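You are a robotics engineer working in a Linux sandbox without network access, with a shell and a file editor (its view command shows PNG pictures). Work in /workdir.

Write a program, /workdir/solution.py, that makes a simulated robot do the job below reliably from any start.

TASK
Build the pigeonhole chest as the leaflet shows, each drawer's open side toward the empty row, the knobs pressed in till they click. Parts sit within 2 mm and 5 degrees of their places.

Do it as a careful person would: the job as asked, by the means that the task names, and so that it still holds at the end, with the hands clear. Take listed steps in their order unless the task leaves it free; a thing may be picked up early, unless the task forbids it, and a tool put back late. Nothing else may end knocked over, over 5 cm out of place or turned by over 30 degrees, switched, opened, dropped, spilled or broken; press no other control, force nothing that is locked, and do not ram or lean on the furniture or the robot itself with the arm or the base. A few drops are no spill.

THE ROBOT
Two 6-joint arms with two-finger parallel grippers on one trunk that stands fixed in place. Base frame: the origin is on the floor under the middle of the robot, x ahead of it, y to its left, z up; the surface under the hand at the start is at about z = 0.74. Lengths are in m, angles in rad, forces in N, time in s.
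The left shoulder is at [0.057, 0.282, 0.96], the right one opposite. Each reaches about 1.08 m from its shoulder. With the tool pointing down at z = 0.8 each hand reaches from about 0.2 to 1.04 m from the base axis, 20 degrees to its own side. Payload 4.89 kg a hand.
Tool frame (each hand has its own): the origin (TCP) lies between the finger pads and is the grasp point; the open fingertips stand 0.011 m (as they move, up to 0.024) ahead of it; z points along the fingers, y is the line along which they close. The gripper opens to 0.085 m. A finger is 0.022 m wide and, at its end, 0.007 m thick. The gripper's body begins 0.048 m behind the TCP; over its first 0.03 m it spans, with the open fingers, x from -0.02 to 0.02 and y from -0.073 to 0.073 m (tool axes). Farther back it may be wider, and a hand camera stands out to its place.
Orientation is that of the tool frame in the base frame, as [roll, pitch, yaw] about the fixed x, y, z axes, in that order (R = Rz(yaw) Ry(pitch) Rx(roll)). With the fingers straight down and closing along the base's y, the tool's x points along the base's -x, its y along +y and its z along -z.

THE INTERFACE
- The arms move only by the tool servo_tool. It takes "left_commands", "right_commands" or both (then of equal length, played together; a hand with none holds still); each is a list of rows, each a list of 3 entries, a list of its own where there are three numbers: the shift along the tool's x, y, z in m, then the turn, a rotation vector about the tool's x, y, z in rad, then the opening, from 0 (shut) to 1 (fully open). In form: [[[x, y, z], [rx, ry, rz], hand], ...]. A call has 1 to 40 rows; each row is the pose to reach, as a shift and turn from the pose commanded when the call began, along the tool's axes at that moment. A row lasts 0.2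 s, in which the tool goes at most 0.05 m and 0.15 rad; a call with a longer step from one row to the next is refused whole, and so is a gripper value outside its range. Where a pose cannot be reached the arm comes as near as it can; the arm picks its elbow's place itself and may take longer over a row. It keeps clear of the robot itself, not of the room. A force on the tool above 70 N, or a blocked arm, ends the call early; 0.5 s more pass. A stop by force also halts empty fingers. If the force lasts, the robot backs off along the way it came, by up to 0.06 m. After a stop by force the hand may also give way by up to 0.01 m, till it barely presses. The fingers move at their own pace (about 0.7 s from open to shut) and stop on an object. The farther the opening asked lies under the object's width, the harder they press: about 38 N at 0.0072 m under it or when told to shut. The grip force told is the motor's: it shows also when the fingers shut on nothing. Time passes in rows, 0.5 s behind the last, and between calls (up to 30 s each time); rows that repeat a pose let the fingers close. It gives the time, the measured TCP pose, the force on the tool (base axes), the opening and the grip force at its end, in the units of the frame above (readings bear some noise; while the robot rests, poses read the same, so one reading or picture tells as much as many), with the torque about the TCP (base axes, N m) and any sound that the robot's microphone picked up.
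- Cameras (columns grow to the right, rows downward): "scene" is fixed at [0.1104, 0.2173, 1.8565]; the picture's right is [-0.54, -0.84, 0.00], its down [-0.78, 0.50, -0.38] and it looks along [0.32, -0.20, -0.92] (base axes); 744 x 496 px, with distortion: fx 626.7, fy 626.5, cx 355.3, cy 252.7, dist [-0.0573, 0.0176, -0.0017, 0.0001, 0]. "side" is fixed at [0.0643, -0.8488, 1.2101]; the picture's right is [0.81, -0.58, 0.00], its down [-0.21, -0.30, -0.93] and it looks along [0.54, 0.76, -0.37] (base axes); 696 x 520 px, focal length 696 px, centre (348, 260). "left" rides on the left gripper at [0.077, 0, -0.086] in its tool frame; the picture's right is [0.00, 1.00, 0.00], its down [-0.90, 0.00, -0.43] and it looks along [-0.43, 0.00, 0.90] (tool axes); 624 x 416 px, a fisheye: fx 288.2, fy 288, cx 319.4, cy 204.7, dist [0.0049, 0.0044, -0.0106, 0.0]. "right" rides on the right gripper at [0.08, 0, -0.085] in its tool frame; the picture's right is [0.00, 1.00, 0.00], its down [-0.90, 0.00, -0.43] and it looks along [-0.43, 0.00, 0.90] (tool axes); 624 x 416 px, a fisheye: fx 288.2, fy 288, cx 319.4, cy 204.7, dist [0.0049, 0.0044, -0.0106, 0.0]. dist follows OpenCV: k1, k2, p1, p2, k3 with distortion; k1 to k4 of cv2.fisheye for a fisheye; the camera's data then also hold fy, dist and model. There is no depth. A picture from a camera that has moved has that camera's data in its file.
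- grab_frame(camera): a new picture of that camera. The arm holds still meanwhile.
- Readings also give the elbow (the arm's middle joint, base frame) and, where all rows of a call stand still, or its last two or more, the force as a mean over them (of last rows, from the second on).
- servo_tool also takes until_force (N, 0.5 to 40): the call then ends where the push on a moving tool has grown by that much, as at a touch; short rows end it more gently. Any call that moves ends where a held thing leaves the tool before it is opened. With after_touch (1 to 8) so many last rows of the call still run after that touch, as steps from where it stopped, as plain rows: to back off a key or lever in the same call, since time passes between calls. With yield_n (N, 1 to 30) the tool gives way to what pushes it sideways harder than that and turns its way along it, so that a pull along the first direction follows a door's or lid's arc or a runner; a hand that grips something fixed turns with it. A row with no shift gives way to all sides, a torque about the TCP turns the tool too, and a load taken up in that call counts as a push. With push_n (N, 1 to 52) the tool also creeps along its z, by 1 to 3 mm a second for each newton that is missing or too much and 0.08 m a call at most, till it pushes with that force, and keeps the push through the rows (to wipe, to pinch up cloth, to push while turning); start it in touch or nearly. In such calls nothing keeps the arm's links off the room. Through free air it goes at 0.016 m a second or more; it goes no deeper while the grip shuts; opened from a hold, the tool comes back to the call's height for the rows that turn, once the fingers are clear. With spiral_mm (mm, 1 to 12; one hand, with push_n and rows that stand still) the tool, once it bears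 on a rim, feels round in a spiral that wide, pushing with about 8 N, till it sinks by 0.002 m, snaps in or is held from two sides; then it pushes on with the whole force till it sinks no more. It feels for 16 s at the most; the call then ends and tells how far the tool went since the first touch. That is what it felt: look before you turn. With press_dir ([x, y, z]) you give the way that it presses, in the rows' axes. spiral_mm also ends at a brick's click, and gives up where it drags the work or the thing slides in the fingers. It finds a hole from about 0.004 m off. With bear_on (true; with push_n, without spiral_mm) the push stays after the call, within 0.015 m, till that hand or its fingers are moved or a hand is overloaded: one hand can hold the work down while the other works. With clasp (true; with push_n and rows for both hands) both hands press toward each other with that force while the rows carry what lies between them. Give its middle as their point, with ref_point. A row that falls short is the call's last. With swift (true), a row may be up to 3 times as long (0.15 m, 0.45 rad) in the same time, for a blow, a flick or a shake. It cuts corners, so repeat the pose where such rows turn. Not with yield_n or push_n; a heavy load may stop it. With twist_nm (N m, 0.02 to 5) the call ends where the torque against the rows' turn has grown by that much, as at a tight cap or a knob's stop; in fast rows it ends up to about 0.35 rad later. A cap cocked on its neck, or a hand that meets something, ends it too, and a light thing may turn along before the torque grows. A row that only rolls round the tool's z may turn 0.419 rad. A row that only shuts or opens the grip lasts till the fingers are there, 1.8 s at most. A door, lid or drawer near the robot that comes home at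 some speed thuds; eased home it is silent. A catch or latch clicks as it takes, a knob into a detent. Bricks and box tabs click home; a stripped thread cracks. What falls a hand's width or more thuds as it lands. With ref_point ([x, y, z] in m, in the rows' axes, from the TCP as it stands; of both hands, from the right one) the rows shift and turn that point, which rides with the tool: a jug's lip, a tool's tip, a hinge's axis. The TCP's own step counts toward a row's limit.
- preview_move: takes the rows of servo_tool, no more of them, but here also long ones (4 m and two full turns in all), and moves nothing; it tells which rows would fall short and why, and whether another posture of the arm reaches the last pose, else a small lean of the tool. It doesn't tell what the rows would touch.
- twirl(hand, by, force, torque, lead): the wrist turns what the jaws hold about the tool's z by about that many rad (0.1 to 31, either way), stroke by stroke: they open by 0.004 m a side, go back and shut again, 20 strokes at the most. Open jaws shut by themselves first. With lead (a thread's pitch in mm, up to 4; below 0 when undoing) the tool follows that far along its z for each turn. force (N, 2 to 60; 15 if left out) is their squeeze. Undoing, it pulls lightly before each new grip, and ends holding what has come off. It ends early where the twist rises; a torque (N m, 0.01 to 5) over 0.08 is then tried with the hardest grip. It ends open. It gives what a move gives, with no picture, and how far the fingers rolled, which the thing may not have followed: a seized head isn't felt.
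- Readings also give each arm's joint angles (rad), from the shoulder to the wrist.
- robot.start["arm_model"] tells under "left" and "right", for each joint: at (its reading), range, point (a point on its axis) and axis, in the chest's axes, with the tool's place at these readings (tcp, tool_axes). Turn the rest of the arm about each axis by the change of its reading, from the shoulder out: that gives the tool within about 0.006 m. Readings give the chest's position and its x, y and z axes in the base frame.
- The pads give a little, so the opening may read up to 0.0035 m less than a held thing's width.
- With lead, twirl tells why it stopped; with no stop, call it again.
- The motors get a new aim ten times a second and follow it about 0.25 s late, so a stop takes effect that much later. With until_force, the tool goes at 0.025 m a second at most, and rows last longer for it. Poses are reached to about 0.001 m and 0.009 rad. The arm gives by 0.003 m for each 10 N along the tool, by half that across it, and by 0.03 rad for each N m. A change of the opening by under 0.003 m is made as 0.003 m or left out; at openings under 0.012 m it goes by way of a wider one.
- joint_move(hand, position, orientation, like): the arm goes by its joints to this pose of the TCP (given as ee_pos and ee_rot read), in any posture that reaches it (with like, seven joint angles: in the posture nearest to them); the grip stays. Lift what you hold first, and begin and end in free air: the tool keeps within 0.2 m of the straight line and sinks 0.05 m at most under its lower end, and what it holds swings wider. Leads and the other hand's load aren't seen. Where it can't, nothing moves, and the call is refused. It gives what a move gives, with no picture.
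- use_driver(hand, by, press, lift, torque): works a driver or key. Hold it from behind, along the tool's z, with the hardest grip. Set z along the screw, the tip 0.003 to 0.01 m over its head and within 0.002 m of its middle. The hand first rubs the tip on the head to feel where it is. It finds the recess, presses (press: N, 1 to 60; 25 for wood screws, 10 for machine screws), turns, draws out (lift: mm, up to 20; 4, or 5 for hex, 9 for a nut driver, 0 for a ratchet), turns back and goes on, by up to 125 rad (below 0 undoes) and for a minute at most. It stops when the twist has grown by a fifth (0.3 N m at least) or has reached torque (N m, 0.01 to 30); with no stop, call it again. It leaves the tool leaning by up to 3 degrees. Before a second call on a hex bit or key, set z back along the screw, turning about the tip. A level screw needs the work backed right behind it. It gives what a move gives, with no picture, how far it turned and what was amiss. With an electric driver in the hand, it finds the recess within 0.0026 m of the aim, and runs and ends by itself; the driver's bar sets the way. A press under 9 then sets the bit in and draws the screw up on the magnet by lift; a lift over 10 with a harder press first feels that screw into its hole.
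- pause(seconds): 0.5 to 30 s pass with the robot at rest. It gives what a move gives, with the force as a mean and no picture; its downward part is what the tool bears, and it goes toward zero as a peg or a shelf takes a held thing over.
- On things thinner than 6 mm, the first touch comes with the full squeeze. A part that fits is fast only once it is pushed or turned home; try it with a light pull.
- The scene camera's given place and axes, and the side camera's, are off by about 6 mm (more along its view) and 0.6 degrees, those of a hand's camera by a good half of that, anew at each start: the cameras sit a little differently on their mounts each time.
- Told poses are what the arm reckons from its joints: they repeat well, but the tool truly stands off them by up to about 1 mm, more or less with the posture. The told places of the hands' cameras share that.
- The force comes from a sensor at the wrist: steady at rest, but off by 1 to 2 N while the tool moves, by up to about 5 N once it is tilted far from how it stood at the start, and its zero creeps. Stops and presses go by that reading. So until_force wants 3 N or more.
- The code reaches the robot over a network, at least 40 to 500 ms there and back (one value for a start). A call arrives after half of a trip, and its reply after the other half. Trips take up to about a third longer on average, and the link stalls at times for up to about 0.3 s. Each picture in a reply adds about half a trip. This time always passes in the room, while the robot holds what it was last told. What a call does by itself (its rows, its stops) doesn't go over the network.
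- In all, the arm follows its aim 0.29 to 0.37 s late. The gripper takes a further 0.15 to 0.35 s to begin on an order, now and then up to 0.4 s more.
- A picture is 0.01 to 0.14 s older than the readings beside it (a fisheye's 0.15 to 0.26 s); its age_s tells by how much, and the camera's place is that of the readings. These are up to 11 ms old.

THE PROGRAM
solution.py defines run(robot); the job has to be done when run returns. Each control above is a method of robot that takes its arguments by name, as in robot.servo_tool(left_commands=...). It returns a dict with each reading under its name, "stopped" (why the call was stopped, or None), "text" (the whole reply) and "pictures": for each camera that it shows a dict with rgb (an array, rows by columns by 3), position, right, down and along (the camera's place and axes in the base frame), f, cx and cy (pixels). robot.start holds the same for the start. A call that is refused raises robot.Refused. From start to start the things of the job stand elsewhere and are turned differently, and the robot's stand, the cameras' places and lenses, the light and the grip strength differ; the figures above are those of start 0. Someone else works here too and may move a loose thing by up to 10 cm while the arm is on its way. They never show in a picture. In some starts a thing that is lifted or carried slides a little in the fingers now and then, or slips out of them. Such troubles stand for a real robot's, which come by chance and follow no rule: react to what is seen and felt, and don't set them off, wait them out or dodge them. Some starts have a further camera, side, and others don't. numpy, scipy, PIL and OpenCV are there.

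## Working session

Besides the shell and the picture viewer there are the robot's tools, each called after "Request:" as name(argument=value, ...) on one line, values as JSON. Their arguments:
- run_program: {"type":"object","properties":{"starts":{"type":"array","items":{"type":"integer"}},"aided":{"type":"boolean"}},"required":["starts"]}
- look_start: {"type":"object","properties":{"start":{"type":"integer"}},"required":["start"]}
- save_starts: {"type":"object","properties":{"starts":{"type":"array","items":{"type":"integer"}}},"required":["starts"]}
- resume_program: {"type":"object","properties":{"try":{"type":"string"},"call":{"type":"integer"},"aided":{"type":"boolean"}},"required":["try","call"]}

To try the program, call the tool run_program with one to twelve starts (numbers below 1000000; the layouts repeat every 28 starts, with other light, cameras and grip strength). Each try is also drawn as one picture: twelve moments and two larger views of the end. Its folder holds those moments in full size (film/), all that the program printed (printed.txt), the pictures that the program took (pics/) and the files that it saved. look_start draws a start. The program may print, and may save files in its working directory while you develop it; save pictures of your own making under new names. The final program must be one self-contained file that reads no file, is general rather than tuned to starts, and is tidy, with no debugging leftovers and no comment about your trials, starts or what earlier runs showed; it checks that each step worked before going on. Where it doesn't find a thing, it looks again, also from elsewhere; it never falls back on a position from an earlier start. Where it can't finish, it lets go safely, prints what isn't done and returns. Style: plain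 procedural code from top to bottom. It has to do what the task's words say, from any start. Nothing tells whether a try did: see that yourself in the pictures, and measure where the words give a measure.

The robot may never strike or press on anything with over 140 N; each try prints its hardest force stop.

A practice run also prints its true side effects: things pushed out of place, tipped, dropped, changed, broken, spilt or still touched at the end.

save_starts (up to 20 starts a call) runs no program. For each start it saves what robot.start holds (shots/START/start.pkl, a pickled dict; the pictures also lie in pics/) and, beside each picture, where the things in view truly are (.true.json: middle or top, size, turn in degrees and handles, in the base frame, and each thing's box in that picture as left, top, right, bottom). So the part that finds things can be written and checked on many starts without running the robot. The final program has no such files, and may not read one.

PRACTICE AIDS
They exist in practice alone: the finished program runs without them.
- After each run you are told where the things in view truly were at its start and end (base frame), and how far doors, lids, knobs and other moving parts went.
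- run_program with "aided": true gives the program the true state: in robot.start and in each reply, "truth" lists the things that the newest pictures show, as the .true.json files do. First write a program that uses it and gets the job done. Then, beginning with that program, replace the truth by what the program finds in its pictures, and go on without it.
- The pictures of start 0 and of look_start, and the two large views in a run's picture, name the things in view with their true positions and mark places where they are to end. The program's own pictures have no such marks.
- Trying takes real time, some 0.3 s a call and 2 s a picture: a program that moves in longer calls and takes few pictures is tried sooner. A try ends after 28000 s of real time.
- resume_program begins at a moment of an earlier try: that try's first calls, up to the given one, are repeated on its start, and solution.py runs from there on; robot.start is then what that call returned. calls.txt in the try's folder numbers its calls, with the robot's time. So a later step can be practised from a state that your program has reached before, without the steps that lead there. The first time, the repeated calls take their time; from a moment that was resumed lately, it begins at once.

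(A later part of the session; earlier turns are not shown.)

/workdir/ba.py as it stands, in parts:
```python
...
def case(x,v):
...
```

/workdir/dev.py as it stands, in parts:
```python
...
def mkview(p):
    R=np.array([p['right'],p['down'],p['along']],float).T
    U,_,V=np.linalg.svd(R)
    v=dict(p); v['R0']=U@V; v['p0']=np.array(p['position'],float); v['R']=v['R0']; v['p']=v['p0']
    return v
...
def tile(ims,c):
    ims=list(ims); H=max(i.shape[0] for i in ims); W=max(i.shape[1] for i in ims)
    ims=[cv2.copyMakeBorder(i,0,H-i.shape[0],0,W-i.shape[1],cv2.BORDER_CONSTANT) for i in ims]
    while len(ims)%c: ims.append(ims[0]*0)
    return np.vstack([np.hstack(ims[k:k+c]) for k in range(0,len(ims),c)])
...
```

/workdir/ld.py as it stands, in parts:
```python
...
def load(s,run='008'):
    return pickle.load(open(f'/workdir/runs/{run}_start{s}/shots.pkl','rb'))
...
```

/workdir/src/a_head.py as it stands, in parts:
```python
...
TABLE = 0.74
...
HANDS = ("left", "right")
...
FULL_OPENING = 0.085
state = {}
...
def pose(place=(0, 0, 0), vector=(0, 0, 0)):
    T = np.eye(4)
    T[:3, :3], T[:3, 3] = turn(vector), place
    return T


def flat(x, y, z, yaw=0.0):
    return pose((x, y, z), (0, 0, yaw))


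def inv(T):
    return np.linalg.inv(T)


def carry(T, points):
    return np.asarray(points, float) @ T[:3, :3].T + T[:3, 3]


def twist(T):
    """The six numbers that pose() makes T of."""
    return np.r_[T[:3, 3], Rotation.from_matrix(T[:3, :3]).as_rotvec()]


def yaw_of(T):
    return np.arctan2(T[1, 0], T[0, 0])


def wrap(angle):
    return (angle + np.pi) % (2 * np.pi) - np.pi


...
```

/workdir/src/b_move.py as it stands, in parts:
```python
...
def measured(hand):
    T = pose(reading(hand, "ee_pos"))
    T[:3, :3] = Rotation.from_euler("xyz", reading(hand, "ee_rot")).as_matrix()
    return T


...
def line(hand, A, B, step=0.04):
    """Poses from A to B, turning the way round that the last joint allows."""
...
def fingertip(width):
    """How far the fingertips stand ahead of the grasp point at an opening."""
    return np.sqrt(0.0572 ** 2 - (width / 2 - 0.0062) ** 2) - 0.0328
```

View /workdir/v/c.png

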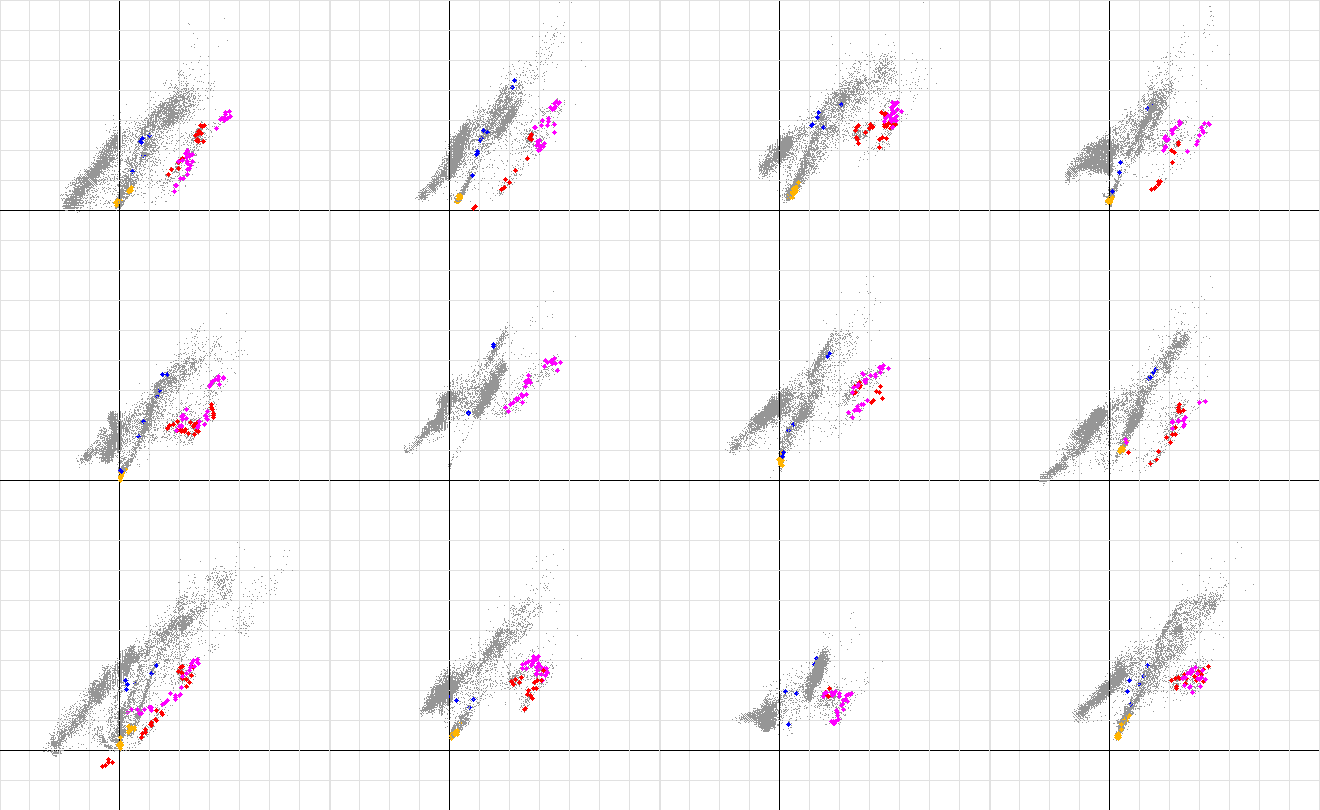

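```bash
cd /workdir; cat > src/c_shapes.py <<'E'


# ---------------------------------------------------------------- shapes (given in mm, kept in m)

def box(x, y, z):
    """Low and high corner; a single number is a half width."""
    return np.array([a if isinstance(a, tuple) else (-a, a) for a in (x, y, z)], float).T / 1000


def edge(a, b, spacing=3.0):
    """Points along an edge, each with the edge's direction."""
    a, b = np.array(a, float), np.array(b, float)
    length = np.linalg.norm(b - a)
    count = max(int(length / spacing), 1)
    t = (np.arange(count)[:, None] + 1) / (count + 1)
    return np.hstack([(a + t * (b - a)) / 1000, np.tile((b - a) / length, (count, 1))])


def frame(x, y, z, spacing=3.0):
    corners = [(-x, -y, z), (x, -y, z), (x, y, z), (-x, y, z)]
    return [edge(corners[k - 1], corners[k], spacing) for k in range(4)]


def posts(x, y, low, high, spacing=5.0):
    return [edge((i * x, j * y, low), (i * x, j * y, high), spacing) for i in (-1, 1) for j in (-1, 1)]


def ring(x, y, z, radius, count=12):
    a = np.arange(count) * 2 * np.pi / count
    points = np.c_[x + radius * np.cos(a), y + radius * np.sin(a), z + 0 * a] / 1000
    return np.c_[points, -np.sin(a), np.cos(a), 0 * a]


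def depth_in(boxes, points):
    """How deep points lie in the nearest box; below 0 outside."""
    q = np.abs(points[:, None] - boxes.mean(1)) - (boxes[:, 1] - boxes[:, 0]) / 2
    return -(np.linalg.norm(np.maximum(q, 0), axis=2) + np.minimum(q.max(2), 0)).min(1)


def case_shape():
    boxes = [box(108, 99, (0, 6)), box(108, (86, 99), (0, 76)), box((95, 108), 99, (0, 76))]
    boxes += [box(x, (81, 86), (0, 76)) for x in (27.5, (34.5, 108), (-108, -34.5))]
    boxes += [box((90, 95), y, (0, 76)) for y in (24.5, (31.5, 99), (-99, -31.5))]
    boxes += [box((x - 3, x + 3), (87, 93), (76, 85)) for x in (-75, 75)]
    edges = frame(108, 99, 76, 4.0) + posts(108, 99, 0, 76)
    for s in (-1, 1):
        edges += [edge((a, s * 81, 76), (b, s * 81, 76), 4.0) for a, b in ((-90, -34.5), (-27.5, 27.5), (34.5, 90))]
        edges += [edge((s * 90, a, 76), (s * 90, b, 76), 4.0) for a, b in ((-81, -31.5), (-24.5, 24.5), (31.5, 81))]
    for side in (-3.5, 3.5):
        edges += posts(31 + side, 81, 30, 76, 8.0) + posts(90, 28 + side, 30, 76, 8.0)
    return boxes + [-b[::-1] * (1, 1, -1) for b in boxes], edges


def board_shape(half, slot, slot_z):
    solid_z = (0, 35) if slot_z[0] else (35, 70)
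    spans = ((-half, -slot - 3.5), (3.5 - slot, slot - 3.5), (slot + 3.5, half))
    boxes = [box(half, 3, solid_z)] + [box(x, 3, (0, 70)) for x in spans]
    edges = posts(half, 3, 0, 70) + posts(slot - 3.5, 3, *slot_z) + posts(slot + 3.5, 3, *slot_z)
    for a, b in spans if slot_z[0] else [(-half, half)]:
        edges += [edge((a, y, 70), (b, y, 70)) for y in (-3, 3)] + [edge((x, -3, 70), (x, 3, 70), 2.0) for x in (a, b)]
    return boxes, edges


def strip_shape():
    edges = frame(108, 9, 10) + frame(108, 9, 0, 6.0) + [ring(x, 0, 10, 3.6) for x in (-75, 75)]
    return [box(108, 9, (0, 10))], edges


def drawer_shape():
    edges = frame(27.5, 24.5, 70) + frame(27.5, 24.5, 62) + posts(27.5, 24.5, 2, 70) + [ring(0, 0, 70, 4.2)]
    return [box(27.5, 24.5, (0, 70))], edges


def block_shape():
    holes = [ring(x, y, 14, 4.5) for x in (-48, 0, 48) for y in (-24, 24)]
    return [box(75, 45, (0, 14))], frame(75, 45, 14) + holes


def finish(boxes, edges):
    boxes = np.array([np.sort(b, axis=0) for b in boxes])
    return {"boxes": boxes, "edges": np.vstack(edges) if edges else np.zeros((0, 6))}


SHAPES = {
    "case": finish(*case_shape()),
    "shelf": finish(*board_shape(94, 31, (35, 70))),
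    "upright": finish(*board_shape(85, 28, (0, 35))),
    "strip": finish(*strip_shape()),
    "drawer": finish(*drawer_shape()),
    "block": finish(*block_shape()),
}


def gripper_boxes(width):
    """The gripper at an opening, in the tool frame."""
    g, tip = 500 * width, 1000 * fingertip(width)
    knuckle = 62 + 11 * width / FULL_OPENING
    side = [box(11, (g, g + 8), (tip - 6, tip)), box(11, (g, g + 13), (tip - 44, tip - 6)),
            box(14, (g, g + 31), (tip - 56, tip - 44)), box(20, (g / 2 + 4, g + 20), (tip - 66, tip - 46)),
            box(15, (0, (g + 31 + knuckle) / 2), (tip - 72, tip - 56)), box(20, (0, knuckle), (-100, tip - 72))]
    body = [box(38, 38, (-160, -90)), box((60, 97), 22, (-118, -80)), box((-58, -30), 22, (-110, -78))]
    return np.array(side + [np.sort(b * (1, -1, 1), axis=0) for b in side] + body)
E
cat > src/d_see.py <<'E'


# ---------------------------------------------------------------- pictures

def camera_pose(picture):
    T = pose(picture["position"])
    T[:3, :3] = Rotation.from_matrix(np.array([picture[a] for a in ("right", "down", "along")]).T).as_matrix()
    return T


def make_view(hand, picture, opening):
    rgb = np.asarray(picture["rgb"], np.float32)
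    logs = np.log(cv2.GaussianBlur(rgb, (0, 0), 0.8) + 4)
    told = camera_pose(picture)
    return dict(picture, hand=hand, opening=opening, told=told, tool=told @ inv(state["mount"][hand]),
                light=(rgb / 255) ** 1.6, logs=logs, red=logs @ np.float32([1, -1.6, 0.6]))


def eye(view):
    return view["told"] @ state["mount_error"][view["hand"]]


def pixels(view, points):
    """Where points, given in the camera's frame, show in the fisheye picture."""
    r = np.hypot(points[..., 0], points[..., 1]) + 1e-12
    t = np.arctan2(r, points[..., 2])
    scale = t * np.polyval(np.r_[view["dist"][::-1], 1.0], np.minimum(t, 1.2) ** 2) / r
    return np.stack([view["cx"] + view["f"] * points[..., 0] * scale,
                     view["cy"] + view["fy"] * points[..., 1] * scale], -1)


def in_picture(view, uv, margin=4):
    rows, columns = view["red"].shape
    round_part = np.hypot(uv[..., 0] - view["cx"], uv[..., 1] - view["cy"]) < 1.03 * view["f"] - margin
    return round_part & (uv > margin).all(-1) & (uv < (columns - margin, rows - margin)).all(-1)


def sample(image, uv):
    uv = uv.astype(np.float32)
    return cv2.remap(image, uv[..., 0], uv[..., 1], cv2.INTER_LINEAR, borderMode=cv2.BORDER_REPLICATE)


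def hidden(source, points, boxes, grow):
    """Which points a box hides from the source."""
    ray = (points - source)[:, None]
    ray = np.where(np.abs(ray) < 1e-9, 1e-9, ray)
    a, b = (boxes[:, 0] - grow - source) / ray, (boxes[:, 1] + grow - source) / ray
    enter, leave = np.minimum(a, b).max(2), np.maximum(a, b).min(2)
    return ((enter < leave) & (enter < 1) & (enter > 0)).any(1)


def in_sight(view, points, things):
    """Which points (base frame) the picture shows, with the fingers and the things in the way."""
    camera = eye(view)
    seen = in_picture(view, pixels(view, carry(inv(camera), points)))
    blocks = [(view["tool"], gripper_boxes(view["opening"])[:-2], 0.0015)]
    blocks += [(thing["pose"], SHAPES[thing["kind"]]["boxes"], -0.0002) for thing in things]
    for T, boxes, grow in blocks:
        back = inv(T)
        seen[seen] = ~hidden(carry(back, camera[:3, 3]), carry(back, points[seen]), boxes, grow)
    return seen


# ---------------------------------------------------------------- fitting shapes to the edges in pictures

def outline(view, parts, others):
    """The edge points of some parts that a picture shows, in the frame of the first part."""
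    edges = []
    for part in parts:
        own, T = SHAPES[part["kind"]]["edges"], inv(parts[0]["pose"]) @ part["pose"]
        edges.append(np.hstack([carry(T, own[:, :3]), own[:, 3:] @ T[:3, :3].T]))
    edges = np.vstack(edges)
    return edges[in_sight(view, carry(parts[0]["pose"], edges[:, :3]), parts + others)]


def crossings(view, edges, T, reach):
    """For edge points posed in the camera's frame: pixels, normals, and the contrast along each normal."""
    uv = pixels(view, carry(T, edges[:, :3]))
    along = pixels(view, carry(T, edges[:, :3] + 1e-4 * edges[:, 3:])) - uv
    along /= np.linalg.norm(along, axis=1, keepdims=True) + 1e-12
    normal = along[:, ::-1] * (-1, 1)
    steps = np.arange(-4 * reach - 3, 4 * reach + 4) / 4
    centre = uv[:, None] + steps[:, None] * normal[:, None]
    light = sum(sample(view["light"], centre + k * along[:, None]) for k in (-1, 0, 1)) / 3
    level = gaussian_filter1d(light.sum(2), 20, axis=1, mode="nearest")[:, 3:-3]
    return uv, normal, np.linalg.norm(light[:, 6:] - light[:, :-6], axis=2) / (level + 0.05) ** 0.6


def nearest_edge(contrast, reach):
    """How many pixels off the best edge lies on each normal, and how far to trust it."""
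    steps = np.arange(-4 * reach, 4 * reach + 1) / 4
    peaks = np.pad((contrast[:, 1:-1] >= contrast[:, :-2]) & (contrast[:, 1:-1] > contrast[:, 2:]), ((0, 0), (1, 1)))
    merit = peaks * contrast / (contrast + 0.15) * np.exp(-(steps / reach) ** 2)
    best = merit.argmax(1)
    top = contrast[np.arange(len(best)), best] * (merit.max(1) > 0)
    mass = np.maximum(contrast - 0.7 * top[:, None], 0) * (np.abs(steps - steps[best, None]) < 1.3)
    return mass @ steps / (mass.sum(1) + 1e-9), np.clip((top - 0.025) / 0.08, 0, 1)


def slopes(view, edges, posed, x, normal):
    """How many pixels each edge point moves along its normal for each of the unknowns."""
    shifted = [pixels(view, carry(posed(x + 1e-5 * e, view), edges[:, :3])) for e in np.eye(len(x) + 1)[:, 1:]]
    return np.stack([((uv - shifted[0]) * normal).sum(1) / 1e-5 for uv in shifted[1:]], 1)


def sweep(sights, posed, x, spans):
    """The unknowns, among all within the spans, that lay the most edge points on edges."""
    rates = [slopes(v, e, posed, x, crossings(v, e, posed(x, v), 1)[1]) for v, e in sights]
    pace = 1.3 / (np.sqrt((np.vstack(rates) ** 2).mean(0)) + 1e-9)
    axes = [np.linspace(-s, s, 2 * min(int(np.ceil(s / p)), 14) + 1) for s, p in zip(spans, pace)]
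    trials = np.stack(np.meshgrid(*axes), -1).reshape(-1, len(x))
    votes = np.zeros(len(trials))
    for (view, edges), rate in zip(sights, rates):
        reach = int(min((np.abs(rate) @ spans).max(), 60)) + 2
        contrast = crossings(view, edges, posed(x, view), reach)[2]
        merit = gaussian_filter1d(contrast / (contrast + 0.1), 2, axis=1)
        for row, r in zip(merit, rate):
            votes += row[np.clip(4 * (trials @ r + reach) + 0.5, 0, 8 * reach).astype(int)]
    votes *= 1 - 0.02 * ((trials / (spans + 1e-9)) ** 2).sum(1)
    return x + trials[votes.argmax()]


def polish(sights, posed, x, spread, reaches=(4, 3, 2, 2)):
    """Refines the unknowns. Also returns the share of the edge points that then lie on an edge."""
    for reach in reaches:
        rates, offs, trusts = [], [], []
        for view, edges in sights:
            _, normal, contrast = crossings(view, edges, posed(x, view), reach)
            off, trust = nearest_edge(contrast, reach)
            rates, offs, trusts = rates + [slopes(view, edges, posed, x, normal)], offs + [off], trusts + [trust]
        rate, off, trust = np.vstack(rates), np.concatenate(offs), np.concatenate(trusts)
        step = np.zeros(len(x))
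        for scale in np.geomspace(reach, reach / 5, 6):
            weight = trust / (1 + ((off - rate @ step) / scale) ** 2)
            step = np.linalg.solve(rate.T * weight @ rate + np.diag(spread ** -2.0),
                                   rate.T * weight @ off - x / spread ** 2)
        x = x + step
    return x, float(np.mean(np.minimum(2 * trust, 1) * (np.abs(off - rate @ step) < 0.8)))


def fit(views, parts, others, spans, spread):
    """The first part's pose that suits the pictures, and how well. Spans and spread go by its own axes."""
    T, quality = parts[0]["pose"], 0.0
    spans, spread = np.array(spans, float), np.array(spread, float)
    sights = [(view, outline(view, parts, others)) for view in views]
    sights = [(view, edges) for view, edges in sights if len(edges) > 12]
    if not sights:
        return T, quality

    def posed(x, view):
        return inv(eye(view)) @ T @ pose(x[:3], x[3:])

    x = sweep(sights, posed, np.zeros(6), spans) if spans.any() else np.zeros(6)
    x, quality = polish(sights, posed, x, spread)
    return T @ pose(x[:3], x[3:]), quality


# ---------------------------------------------------------------- searching the table

def from_above(view, image, height, centre, half, cell):
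    """A picture laid out on a level plane: rows go along x, columns along y. Also where it is valid."""
    xs, ys = (c + np.arange(-half, half + cell / 2, cell) for c in centre[:2])
    points = np.stack(np.broadcast_arrays(xs[:, None], ys[None], height), -1)
    uv = pixels(view, carry(inv(eye(view)), points))
    few = points[::4, ::4]
    seen = in_sight(view, few.reshape(-1, 3), []).reshape(few.shape[:2]).astype(np.uint8)
    seen = cv2.resize(cv2.erode(seen, np.ones((3, 3))), points.shape[1::-1], interpolation=cv2.INTER_NEAREST)
    return sample(image, uv), seen.astype(np.float32), points


def edge_field(logs):
    """Edge strength, times cosine and sine of twice the direction across the edge."""
    gx, gy = (cv2.Sobel(logs, cv2.CV_32F, k, 1 - k) / 8 for k in (0, 1))
    xx, yy, xy = (gx * gx).sum(2), (gy * gy).sum(2), (gx * gy).sum(2)
    return np.dstack([xx - yy, 2 * xy]) / (xx + yy + 0.003)[..., None]


def stencil(edges, yaw, cell):
    """Level edge points drawn as a kernel for edge_field."""
    points = carry(flat(0, 0, 0, yaw), edges[:, :3])[:, :2] / cell
    size = int(np.abs(points).max()) + 4
    across = 2 * (np.arctan2(edges[:, 4], edges[:, 3]) + yaw) + np.pi
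    kernel = np.zeros((2 * size + 1, 2 * size + 1, 2), np.float32)
    np.add.at(kernel, tuple(np.round(points + size).astype(int).T), np.c_[np.cos(across), np.sin(across)])
    return cv2.GaussianBlur(kernel, (0, 0), 0.8) / len(edges)


def sightings(view, edges, height, centre, half, yaws, count, cell=0.002):
    """The places and turns at which level edges show best in a picture, the best first."""
    size = np.linalg.norm(edges[:, :2], axis=1).max()
    logs, seen, points = from_above(view, view["logs"], height, centre, half + size, cell)
    field = edge_field(logs) * seen[..., None]
    scores = []
    for yaw in yaws:
        kernel = stencil(edges, yaw, cell)
        scores.append(sum(cv2.filter2D(field[..., k], -1, kernel[..., k], borderType=cv2.BORDER_CONSTANT)
                          for k in (0, 1)))
    which, score = np.argmax(scores, 0), np.max(scores, 0)
    score[np.abs(points[..., :2] - centre[:2]).max(2) > half] = 0
    rows, columns = np.nonzero((score == cv2.dilate(score, np.ones((9, 9)))) & (score > 0.08))
    order = np.argsort(-score[rows, columns])[:count]
    return [(*points[r, c, :2], yaws[which[r, c]]) for r, c in zip(rows[order], columns[order])]


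def top_edges(kind):
    """The edges of a shape's top face, and how high it is."""
    edges = SHAPES[kind]["edges"]
    height = edges[:, 2].max()
    return edges[edges[:, 2] > height - 1e-6], height
E
cat > lib.py <<'E'
import pickle,glob,time,sys
src=''.join(open(f).read() for f in sorted(glob.glob('/workdir/src/*.py')))
exec(compile(src,'all','exec'),globals())
from dev import tile
STARTS=[28,29,30,31,32,35,37,41,46,47,49,50]
def survey(s):
    sh,st,pp=pickle.load(open(f'/workdir/runs/008_start{s}/shots.pkl','rb'))
    state['read']=st
    state['mount']={h:inv(measured(h))@camera_pose(pp[h]) for h in HANDS}
    state['mount_error']={h:np.eye(4) for h in HANDS}
    try: state['mount_error']=pickle.load(open(f'/workdir/cal/{s}.pkl','rb'))
    except Exception: pass
    return [dict(make_view(x[1],x[2],0.085),name=x[0]) for x in sh],st['truth']
def true(truth,name):
    return [flat(*t['centre'][:2],t['foot_top_z'][0],np.radians(t['yaw'])) for t in truth if name in t['name']]
def draw(view,items,s=2,crop=None):
    im=cv2.resize(view['rgb'][...,::-1],None,fx=s,fy=s,interpolation=cv2.INTER_CUBIC); U=[]
    for P,col in items:
        uv=pixels(view,carry(inv(eye(view)),P)); U.append(uv)
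        for u in uv: cv2.circle(im,(int(round(((u[0]+.5)*s-.5)*16)),int(round(((u[1]+.5)*s-.5)*16))),14,col,-1,cv2.LINE_AA,4)
    if crop:
        U=np.vstack(U); a=np.clip(U.min(0)-crop,0,None).astype(int)*s; b=(U.max(0)+crop).astype(int)*s; im=im[a[1]:b[1],a[0]:b[0]]
    return im
def shown(view,parts,others=[]): return carry(parts[0]['pose'],outline(view,parts,others)[:,:3])
def fmt(a,k=1e3,f='%6.1f'): return ' '.join(f%(v*k) for v in a)
E
mkdir -p cal; cat > t1.py <<'E'
from lib import *
LEVEL=(0.02,0.02,1e-5,1e-5,1e-5,0.2)
for s in STARTS:
    views,truth=survey(s); C=true(truth,'case')[0]
    state['mount_error']={h:np.eye(4) for h in HANDS}
    for h in HANDS:
        t=time.time()
        V=[v for v in views if v['hand']==h and v['name']!='survey']
        E,z=top_edges('case')
        res=[]
        for x,y,a in sightings(V[0],E,TABLE+z,np.array([0.63,0]),0.25,np.arange(0,np.pi,0.05),4,0.003):
            for da in (0,np.pi/2):
                res.append(fit(V[:1],[dict(kind='case',pose=flat(x,y,TABLE,a+da))],[],(0.008,0.008,0.01,0,0,0),(0.02,0.02,0.01,0.02,0.02,0.1)))
        res.sort(key=lambda r:-r[1]); T=res[0][0]; T=flat(T[0,3],T[1,3],TABLE,yaw_of(T))
        d=twist(inv(C)@T); print(s,h,'%.1fs'%(time.time()-t),[round(r[1],2) for r in res[:4]],fmt(d[:2]),'%.3f'%(wrap(2*d[5])/2))
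E
python t1.py
```

```text
28 left 0.5s [0.86, 0.64, 0.48, 0.48]    0.5   -0.3 -0.002
28 right 0.5s [0.88, 0.62, 0.42, 0.41]   -1.2   -0.0 -0.002
29 left 0.5s [0.87, 0.65, 0.41, 0.35]    3.6    2.9 0.002
29 right 0.5s [0.88, 0.6, 0.56, 0.56]    2.5   -5.5 -0.007
30 left 0.5s [0.92, 0.64, 0.62, 0.61]    4.9   -0.3 -0.004
30 right 0.5s [0.95, 0.66, 0.47, 0.32]   -2.1    0.8 -0.003
31 left 0.5s [0.9, 0.64, 0.39, 0.39]    3.4   -0.3 0.002
31 right 0.5s [0.92, 0.67, 0.38, 0.35]    0.6    0.1 0.003
32 left 0.5s [0.96, 0.68, 0.67, 0.65]    2.5    2.6 0.011
32 right 0.5s [0.88, 0.62, 0.6, 0.59]    4.9    4.4 0.003
35 left 0.5s [0.96, 0.63, 0.57, 0.57]    3.8    3.9 -0.007
35 right 0.5s [0.97, 0.63, 0.39, 0.32]    1.0   -0.8 0.002
37 left 0.5s [0.95, 0.69, 0.64, 0.58]   -5.5    2.8 -0.008
37 right 0.5s [0.94, 0.63, 0.41, 0.41]   -3.3   -2.0 -0.001
41 left 0.5s [0.92, 0.7, 0.66, 0.65]    1.4    4.5 0.008
41 right 0.5s [0.91, 0.64, 0.48, 0.41]    2.6   -2.4 -0.006
46 left 0.5s [0.94, 0.66, 0.65, 0.64]   -4.6   -1.0 -0.007
46 right 0.5s [0.9, 0.61, 0.58, 0.57]   -1.2   -2.1 -0.013
47 left 0.5s [0.94, 0.62, 0.42, 0.38]    0.7   -5.6 -0.005
47 right 0.5s [0.91, 0.64, 0.64, 0.58]   -0.6   -2.2 0.003
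49 left 0.6s [0.88, 0.56, 0.56, 0.54]    6.6    3.9 -0.008
49 right 0.5s [0.73, 0.55, 0.52, 0.47]    4.9   -0.4 -0.006
50 left 0.5s [0.95, 0.65, 0.44, 0.42]    3.8   -2.0 0.004
50 right 0.5s [0.95, 0.63, 0.62, 0.51]   -1.0    3.6 -0.007
```

```bash
cd /workdir; cat > t2.py <<'E'
from lib import *
def calibrate(hand,views,case):
    seen=[]
    for view in views:
        T,q=fit([view],[case],[],(0.014,0.014,0.01,0,0,0),(0.02,0.02,0.01,0.03,0.03,0.05))
        T,q=fit([view],[dict(case,pose=T)],[],np.zeros(6),(0.02,0.02,0.01,0.03,0.03,0.05))
        seen.append((inv(eye(view))@T,q))
    def posed(x,view): return inv(view['told']@pose(x[:3],x[3:6]))@case['pose']@flat(x[6],x[7],0,x[8])
    corners=np.array([(i*.1,j*.1,.076) for i in (-1,1) for j in (-1,1)])
    spread=np.r_[[.006]*3,[.01]*3,.02,.02,.05]
    def off(x): return np.r_[np.concatenate([(carry(posed(x,v),corners)-carry(T,corners)).ravel() for v,(T,_) in zip(views,seen)])/0.0005,x/spread]
    x=least_squares(off,np.zeros(9),x_scale=spread,loss='soft_l1').x
    state['mount_error'][hand]=pose(x[:3],x[3:6]); c=dict(case,pose=case['pose']@flat(x[6],x[7],0,x[8]))
    x2,q=polish([(v,outline(v,[c],[])) for v in views],posed,x,spread,(3,2,2))
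    state['mount_error'][hand]=pose(x2[:3],x2[3:6]); C=case['pose']@flat(x2[6],x2[7],0,x2[8])
    print('   q',fmt([q for _,q in seen],1,'%.2f'),'| %.2f |'%q,'m',fmt(x2[:6]),'| step',fmt((x2-x)[:6],f='%.1f'),'| off',fmt([np.abs(carry(posed(x2,v),corners)-carry(T,corners)).max() for v,(T,_) in zip(views,seen)],f='%.1f'))
    return C
rng=np.random.default_rng(0)
for s in STARTS:
    views,truth=survey(s); C=true(truth,'case')[0]
    state['mount_error']={h:np.eye(4) for h in HANDS}
    R=[]
    for h in HANDS:
        V=[v for v in views if v['hand']==h and v['name']=='cal']
        R.append(calibrate(h,V,dict(kind='case',pose=C@flat(*rng.normal(0,.003,2),0,0.005))))
    print(s,fmt(twist(inv(C)@R[0])[[0,1,5]]),'|',fmt(twist(inv(R[0])@R[1])[[0,1,5]]))
    pickle.dump(state['mount_error'],open(f'cal/{s}.pkl','wb'))
E
time python t2.py
```

```text
   q 0.89 0.85 0.90 0.86 | 0.87 | m   -1.7   -2.3    3.0   -1.5    4.7    5.3 | step -0.6 -0.3 -0.1 -0.8 1.0 3.0 | off 0.3 1.2 0.6 0.4
   q 0.90 0.86 0.89 0.92 | 0.89 | m   -1.9   -1.7   -1.8   -1.8   -1.9    3.3 | step -0.2 -0.4 -0.0 -1.1 0.4 1.2 | off 0.7 0.7 0.2 0.5
28    0.0   -0.9   -6.2 |    0.3    0.2    0.4
   q 0.87 0.82 0.86 0.87 | 0.86 | m    2.1   -2.7    0.7   -0.2    2.7    1.6 | step -0.3 -0.1 -0.0 -0.5 1.3 -0.8 | off 0.7 0.1 0.4 0.5
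   q 0.91 0.92 0.90 0.91 | 0.91 | m    2.5    4.3    0.9   -2.3   -2.9   -3.3 | step -0.0 -0.3 -0.1 -0.9 0.8 -1.9 | off 0.1 0.5 0.3 0.2
29    0.4    0.2    1.4 |    0.7    0.3   -3.7
   q 0.97 0.98 0.93 0.95 | 0.96 | m    3.1    3.6    2.9    8.4    5.0    3.6 | step -0.5 0.1 -0.0 0.3 1.0 3.8 | off 0.3 0.7 0.3 0.4
   q 0.96 0.97 0.96 0.97 | 0.96 | m    0.4   -2.1   -3.0   -3.7   -4.1   -4.4 | step 0.2 -0.4 -0.1 -1.4 0.6 -3.7 | off 0.2 0.4 0.4 0.3
30   -0.5   -0.2   -6.6 |    0.3    0.1    5.5
   q 0.94 0.88 0.88 0.89 | 0.90 | m    0.6   -0.8    1.1   -1.1    5.2    1.8 | step -0.1 0.2 0.1 0.6 0.6 -0.7 | off 0.5 0.8 0.7 0.3
   q 0.97 0.97 0.96 0.95 | 0.96 | m    1.4   -0.6    5.6    1.9   -2.7    2.5 | step -0.0 -0.2 -0.0 -0.6 0.2 0.4 | off 0.4 0.4 0.6 0.2
31   -0.0    0.1    1.0 |   -0.4    0.4   -1.1
   q 0.97 0.96 0.97 0.97 | 0.96 | m   -0.8    0.2    1.8   -3.0    7.1    1.1 | step -0.5 0.0 0.0 0.2 3.0 -4.1 | off 0.1 0.4 0.6 0.3
   q 0.92 0.97 0.98 0.97 | 0.95 | m    4.5    3.7   -1.6   -1.8    0.3   -1.8 | step -0.2 -0.6 -0.1 -1.9 1.3 -0.8 | off 1.1 0.8 0.5 0.3
32    0.2    0.1   11.4 |   -0.2    0.3   -6.4
   q 0.98 0.95 0.96 0.97 | 0.96 | m    3.2    0.2    6.0   -3.9    1.1   -2.5 | step -0.5 -0.1 -0.0 -0.3 2.1 -1.0 | off 0.8 0.3 0.4 0.3
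   q 0.96 0.96 0.94 0.97 | 0.95 | m   -0.8    0.4   -4.9   -5.3   -0.2    8.6 | step -0.4 -0.4 0.0 -1.3 1.5 0.0 | off 1.2 0.4 1.5 0.5
35    0.0    0.2   -3.4 |   -0.2    0.7   -1.6
   q 0.96 0.96 0.94 0.96 | 0.96 | m   -4.0   -2.9    3.0    1.8   -3.9   -7.5 | step -0.1 0.4 0.0 1.6 0.1 0.0 | off 0.4 0.3 1.0 0.2
   q 0.96 0.96 0.96 0.96 | 0.97 | m   -4.1    2.7   -1.2   -0.5   -0.2    4.3 | step -0.0 -0.4 -0.1 -1.4 -0.1 1.4 | off 0.6 0.5 0.2 0.4
37    0.1    0.2   -0.7 |   -0.0    0.1   -3.3
   q 0.94 0.96 0.91 0.93 | 0.94 | m    2.3   -1.5   -2.9    4.2   -4.5    7.7 | step 0.3 0.3 0.1 1.2 -1.1 0.3 | off 0.3 0.4 0.5 0.3
   q 0.97 0.98 0.95 0.96 | 0.96 | m    1.0    4.0    2.0    5.8    5.0  -10.3 | step -0.0 0.1 -0.0 0.3 2.1 -6.7 | off 0.3 0.5 0.4 0.3
41    0.0   -0.1   -0.8 |   -0.4    0.2    6.9
   q 0.87 0.86 0.91 0.84 | 0.87 | m    0.4   -3.2   -8.8   -2.3   -1.9    0.3 | step -0.1 -0.5 -0.1 -1.6 0.8 -1.5 | off 0.2 0.6 0.4 0.3
   q 0.92 0.89 0.92 0.84 | 0.90 | m   -0.0   -2.9    0.3   -3.9   -0.5   -5.4 | step -0.7 -0.9 -0.1 -3.2 2.9 -1.2 | off 0.7 1.0 0.9 0.3
46   -0.2   -0.4   -7.3 |    0.0   -0.0    0.3
   q 0.92 0.93 0.91 0.94 | 0.93 | m   -0.1    3.3    6.1   -2.8   -0.3   -5.1 | step -0.1 -0.1 -0.0 -0.6 0.8 -0.8 | off 0.4 0.3 0.2 0.2
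   q 0.97 0.97 0.99 0.93 | 0.97 | m   -0.0   -0.3    7.6   -3.6   -2.7   -1.5 | step -0.1 -0.7 -0.2 -2.7 0.7 -1.6 | off 0.4 0.4 0.5 0.7
47    0.4    0.6   -0.5 |    0.0    0.2    4.7
   q 0.94 0.98 0.91 0.95 | 0.94 | m    2.7   -4.2    0.8    3.6    5.5    2.9 | step 0.1 0.2 0.0 0.9 -0.2 -0.3 | off 0.4 0.3 0.6 0.2
   q 0.96 0.97 0.96 0.96 | 0.96 | m    3.1   -4.5   -2.7   -8.4    4.1    4.6 | step -0.4 -0.4 0.0 -1.3 1.5 -0.4 | off 0.4 0.6 0.7 0.6
49   -0.2   -0.0   -9.2 |    0.2   -0.1    1.3
   q 0.99 0.97 0.98 0.98 | 0.98 | m    3.9    0.1    1.5   -3.8   -0.9    1.6 | step 0.2 0.0 -0.0 0.1 -0.9 1.0 | off 0.3 0.2 0.5 0.5
   q 0.97 0.97 0.98 0.97 | 0.97 | m    0.4    1.8   -7.3    6.2    2.4   -5.5 | step 0.1 -0.5 -0.1 -1.7 1.7 -5.7 | off 0.4 1.0 0.7 0.3
50   -0.5    0.3    1.8 |   -0.9   -0.3   -1.9
real	0m5.953s
user	0m6.008s
sys	0m0.144s
```

```bash
cd /workdir; cat > t3.py <<'E'
from lib import *
ims=[]
for s,k in ((29,5),(41,5),(32,5)):
    views,truth=survey(s); B=true(truth,'shelf')[0]
    for z in (0.746,0.771):
        c=B[:3,3]+(0.02,0,0)
        im,_,_=from_above(views[k],views[k]['rgb'],z,c,0.18,0.0007); im=np.ascontiguousarray(im[...,::-1])
        for g in np.arange(-0.16,0.17,0.02):
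            p=int((g+0.18)/0.0007); cv2.line(im,(p,0),(p,8),(0,0,255)); cv2.line(im,(0,p),(8,p),(0,0,255)); cv2.putText(im,str(round(g*1e3)),(p-10,20),0,0.3,(0,0,255)); cv2.putText(im,str(round(g*1e3+20)),(10,p+3),0,0.3,(0,0,255))
        ims.append(im)
cv2.imwrite('v/a.png',tile(ims[0::2]+ims[1::2],3))
E
python t3.py
```

```text
(no output)
```

View /workdir/v/a.png

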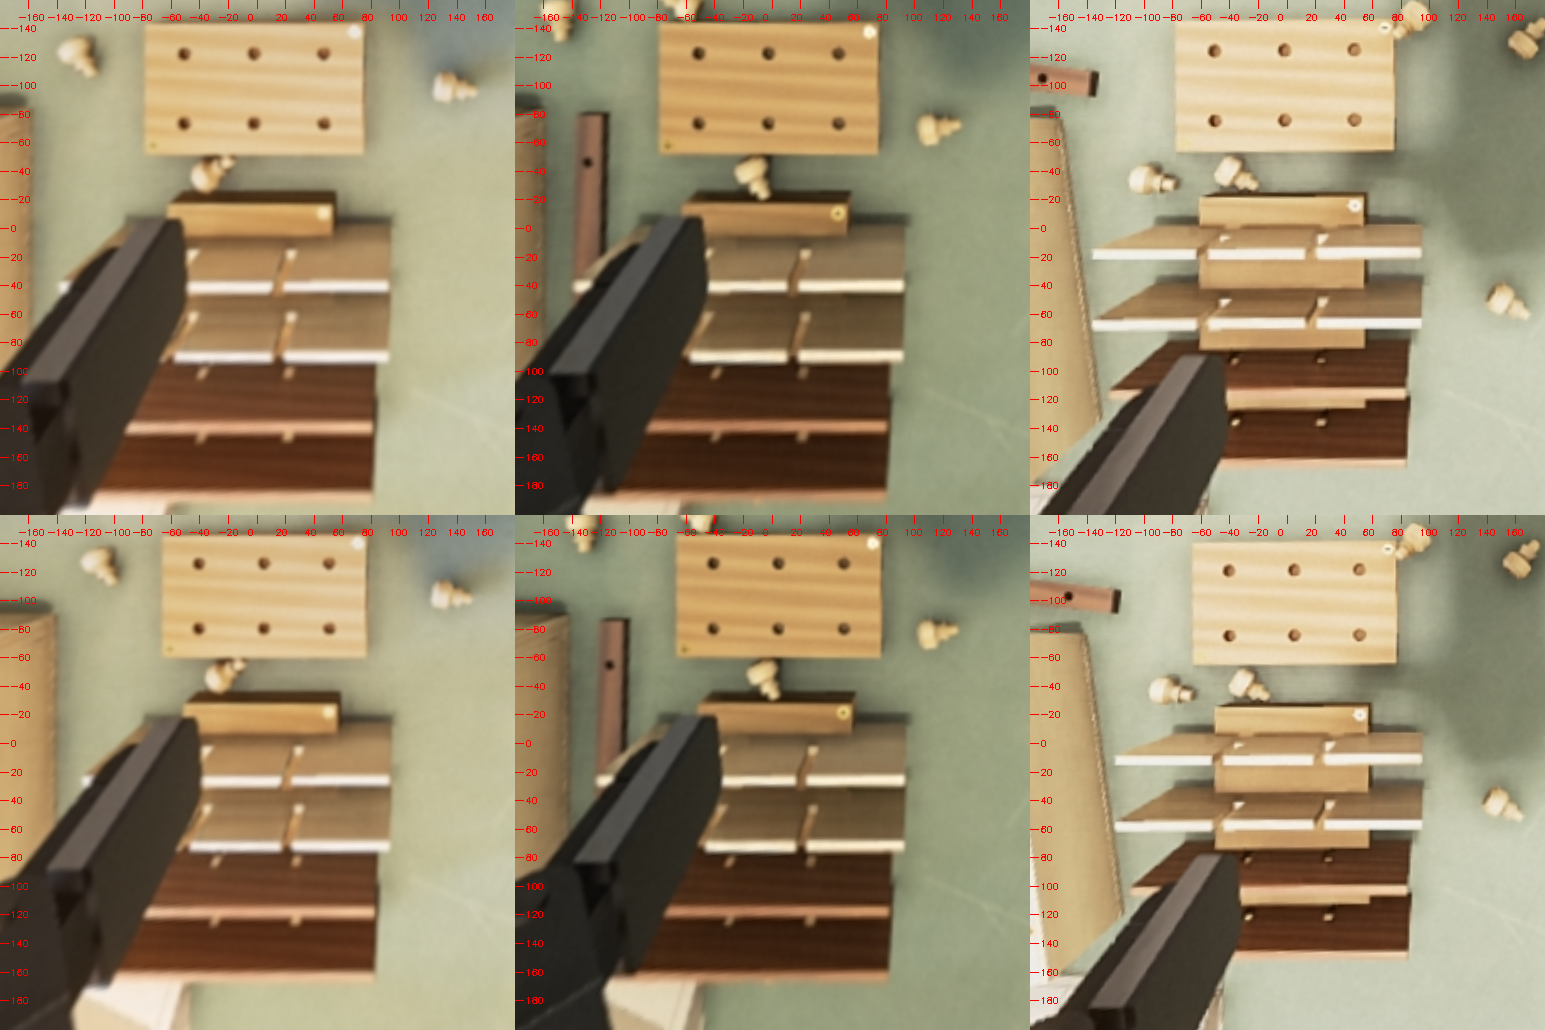

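```bash
cd /workdir; cat >> lib.py <<'E'
def ray(view,uv):
    x=(np.array(uv,float)-(view['cx'],view['cy']))/(view['f'],view['fy']); td=np.linalg.norm(x); t=td
    for _ in range(9): t=td/np.polyval(np.r_[view['dist'][::-1],1.0],t*t)
    return eye(view)[:3,3],eye(view)[:3,:3]@np.r_[x/td*np.sin(t),np.cos(t)]
def hit(view,uv,k,val):
    p,d=ray(view,uv); return p+d*(val-p[k])/d[k]
E
cat > t4.py <<'E'
from lib import *
views,truth=survey(28)
for k,uv in ((0,(200,200)),(0,(430,203)),(6,(247,116)),(6,(250,253)),(14,(367,108)),(14,(359,246)),(15,(511,122)),(15,(497,240))): print(k,hit(views[k],uv,2,0.74).round(3))
y=hit(views[14],(367,108),2,0.74)[1]; print(hit(views[14],(420,352),1,y))
ims=[]
for s in STARTS:
    views,truth=survey(s); C=true(truth,'case')[0]; B=true(truth,'shelf')[0]
    im,_,_=from_above(views[0],views[0]['rgb'],0.74,(0.7,0.0),0.55,0.002); im=np.ascontiguousarray(im[60:440,:,::-1])
    for g in np.arange(-0.5,0.51,0.1):
        p=int((g+0.55)/0.002); cv2.line(im,(p,0),(p,400),(0,0,255) if abs(g)<.01 else (255,255,0)); cv2.line(im,(0,p-60),(600,p-60),(0,0,255) if abs(g)<.01 else (255,255,0))
    ims.append(im)
cv2.imwrite('v/a.png',tile(ims,3))
E
python t4.py
```

```text
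0 [ 0.731 -0.193  0.74 ]
0 [0.739 0.236 0.74 ]
6 [0.737 0.226 0.74 ]
6 [0.928 0.22  0.74 ]
14 [ 0.728 -0.189  0.74 ]
14 [ 0.92  -0.195  0.74 ]
15 [ 0.729 -0.189  0.74 ]
15 [ 0.919 -0.192  0.74 ]
[ 0.8910511  -0.18919893  0.99084316]
```

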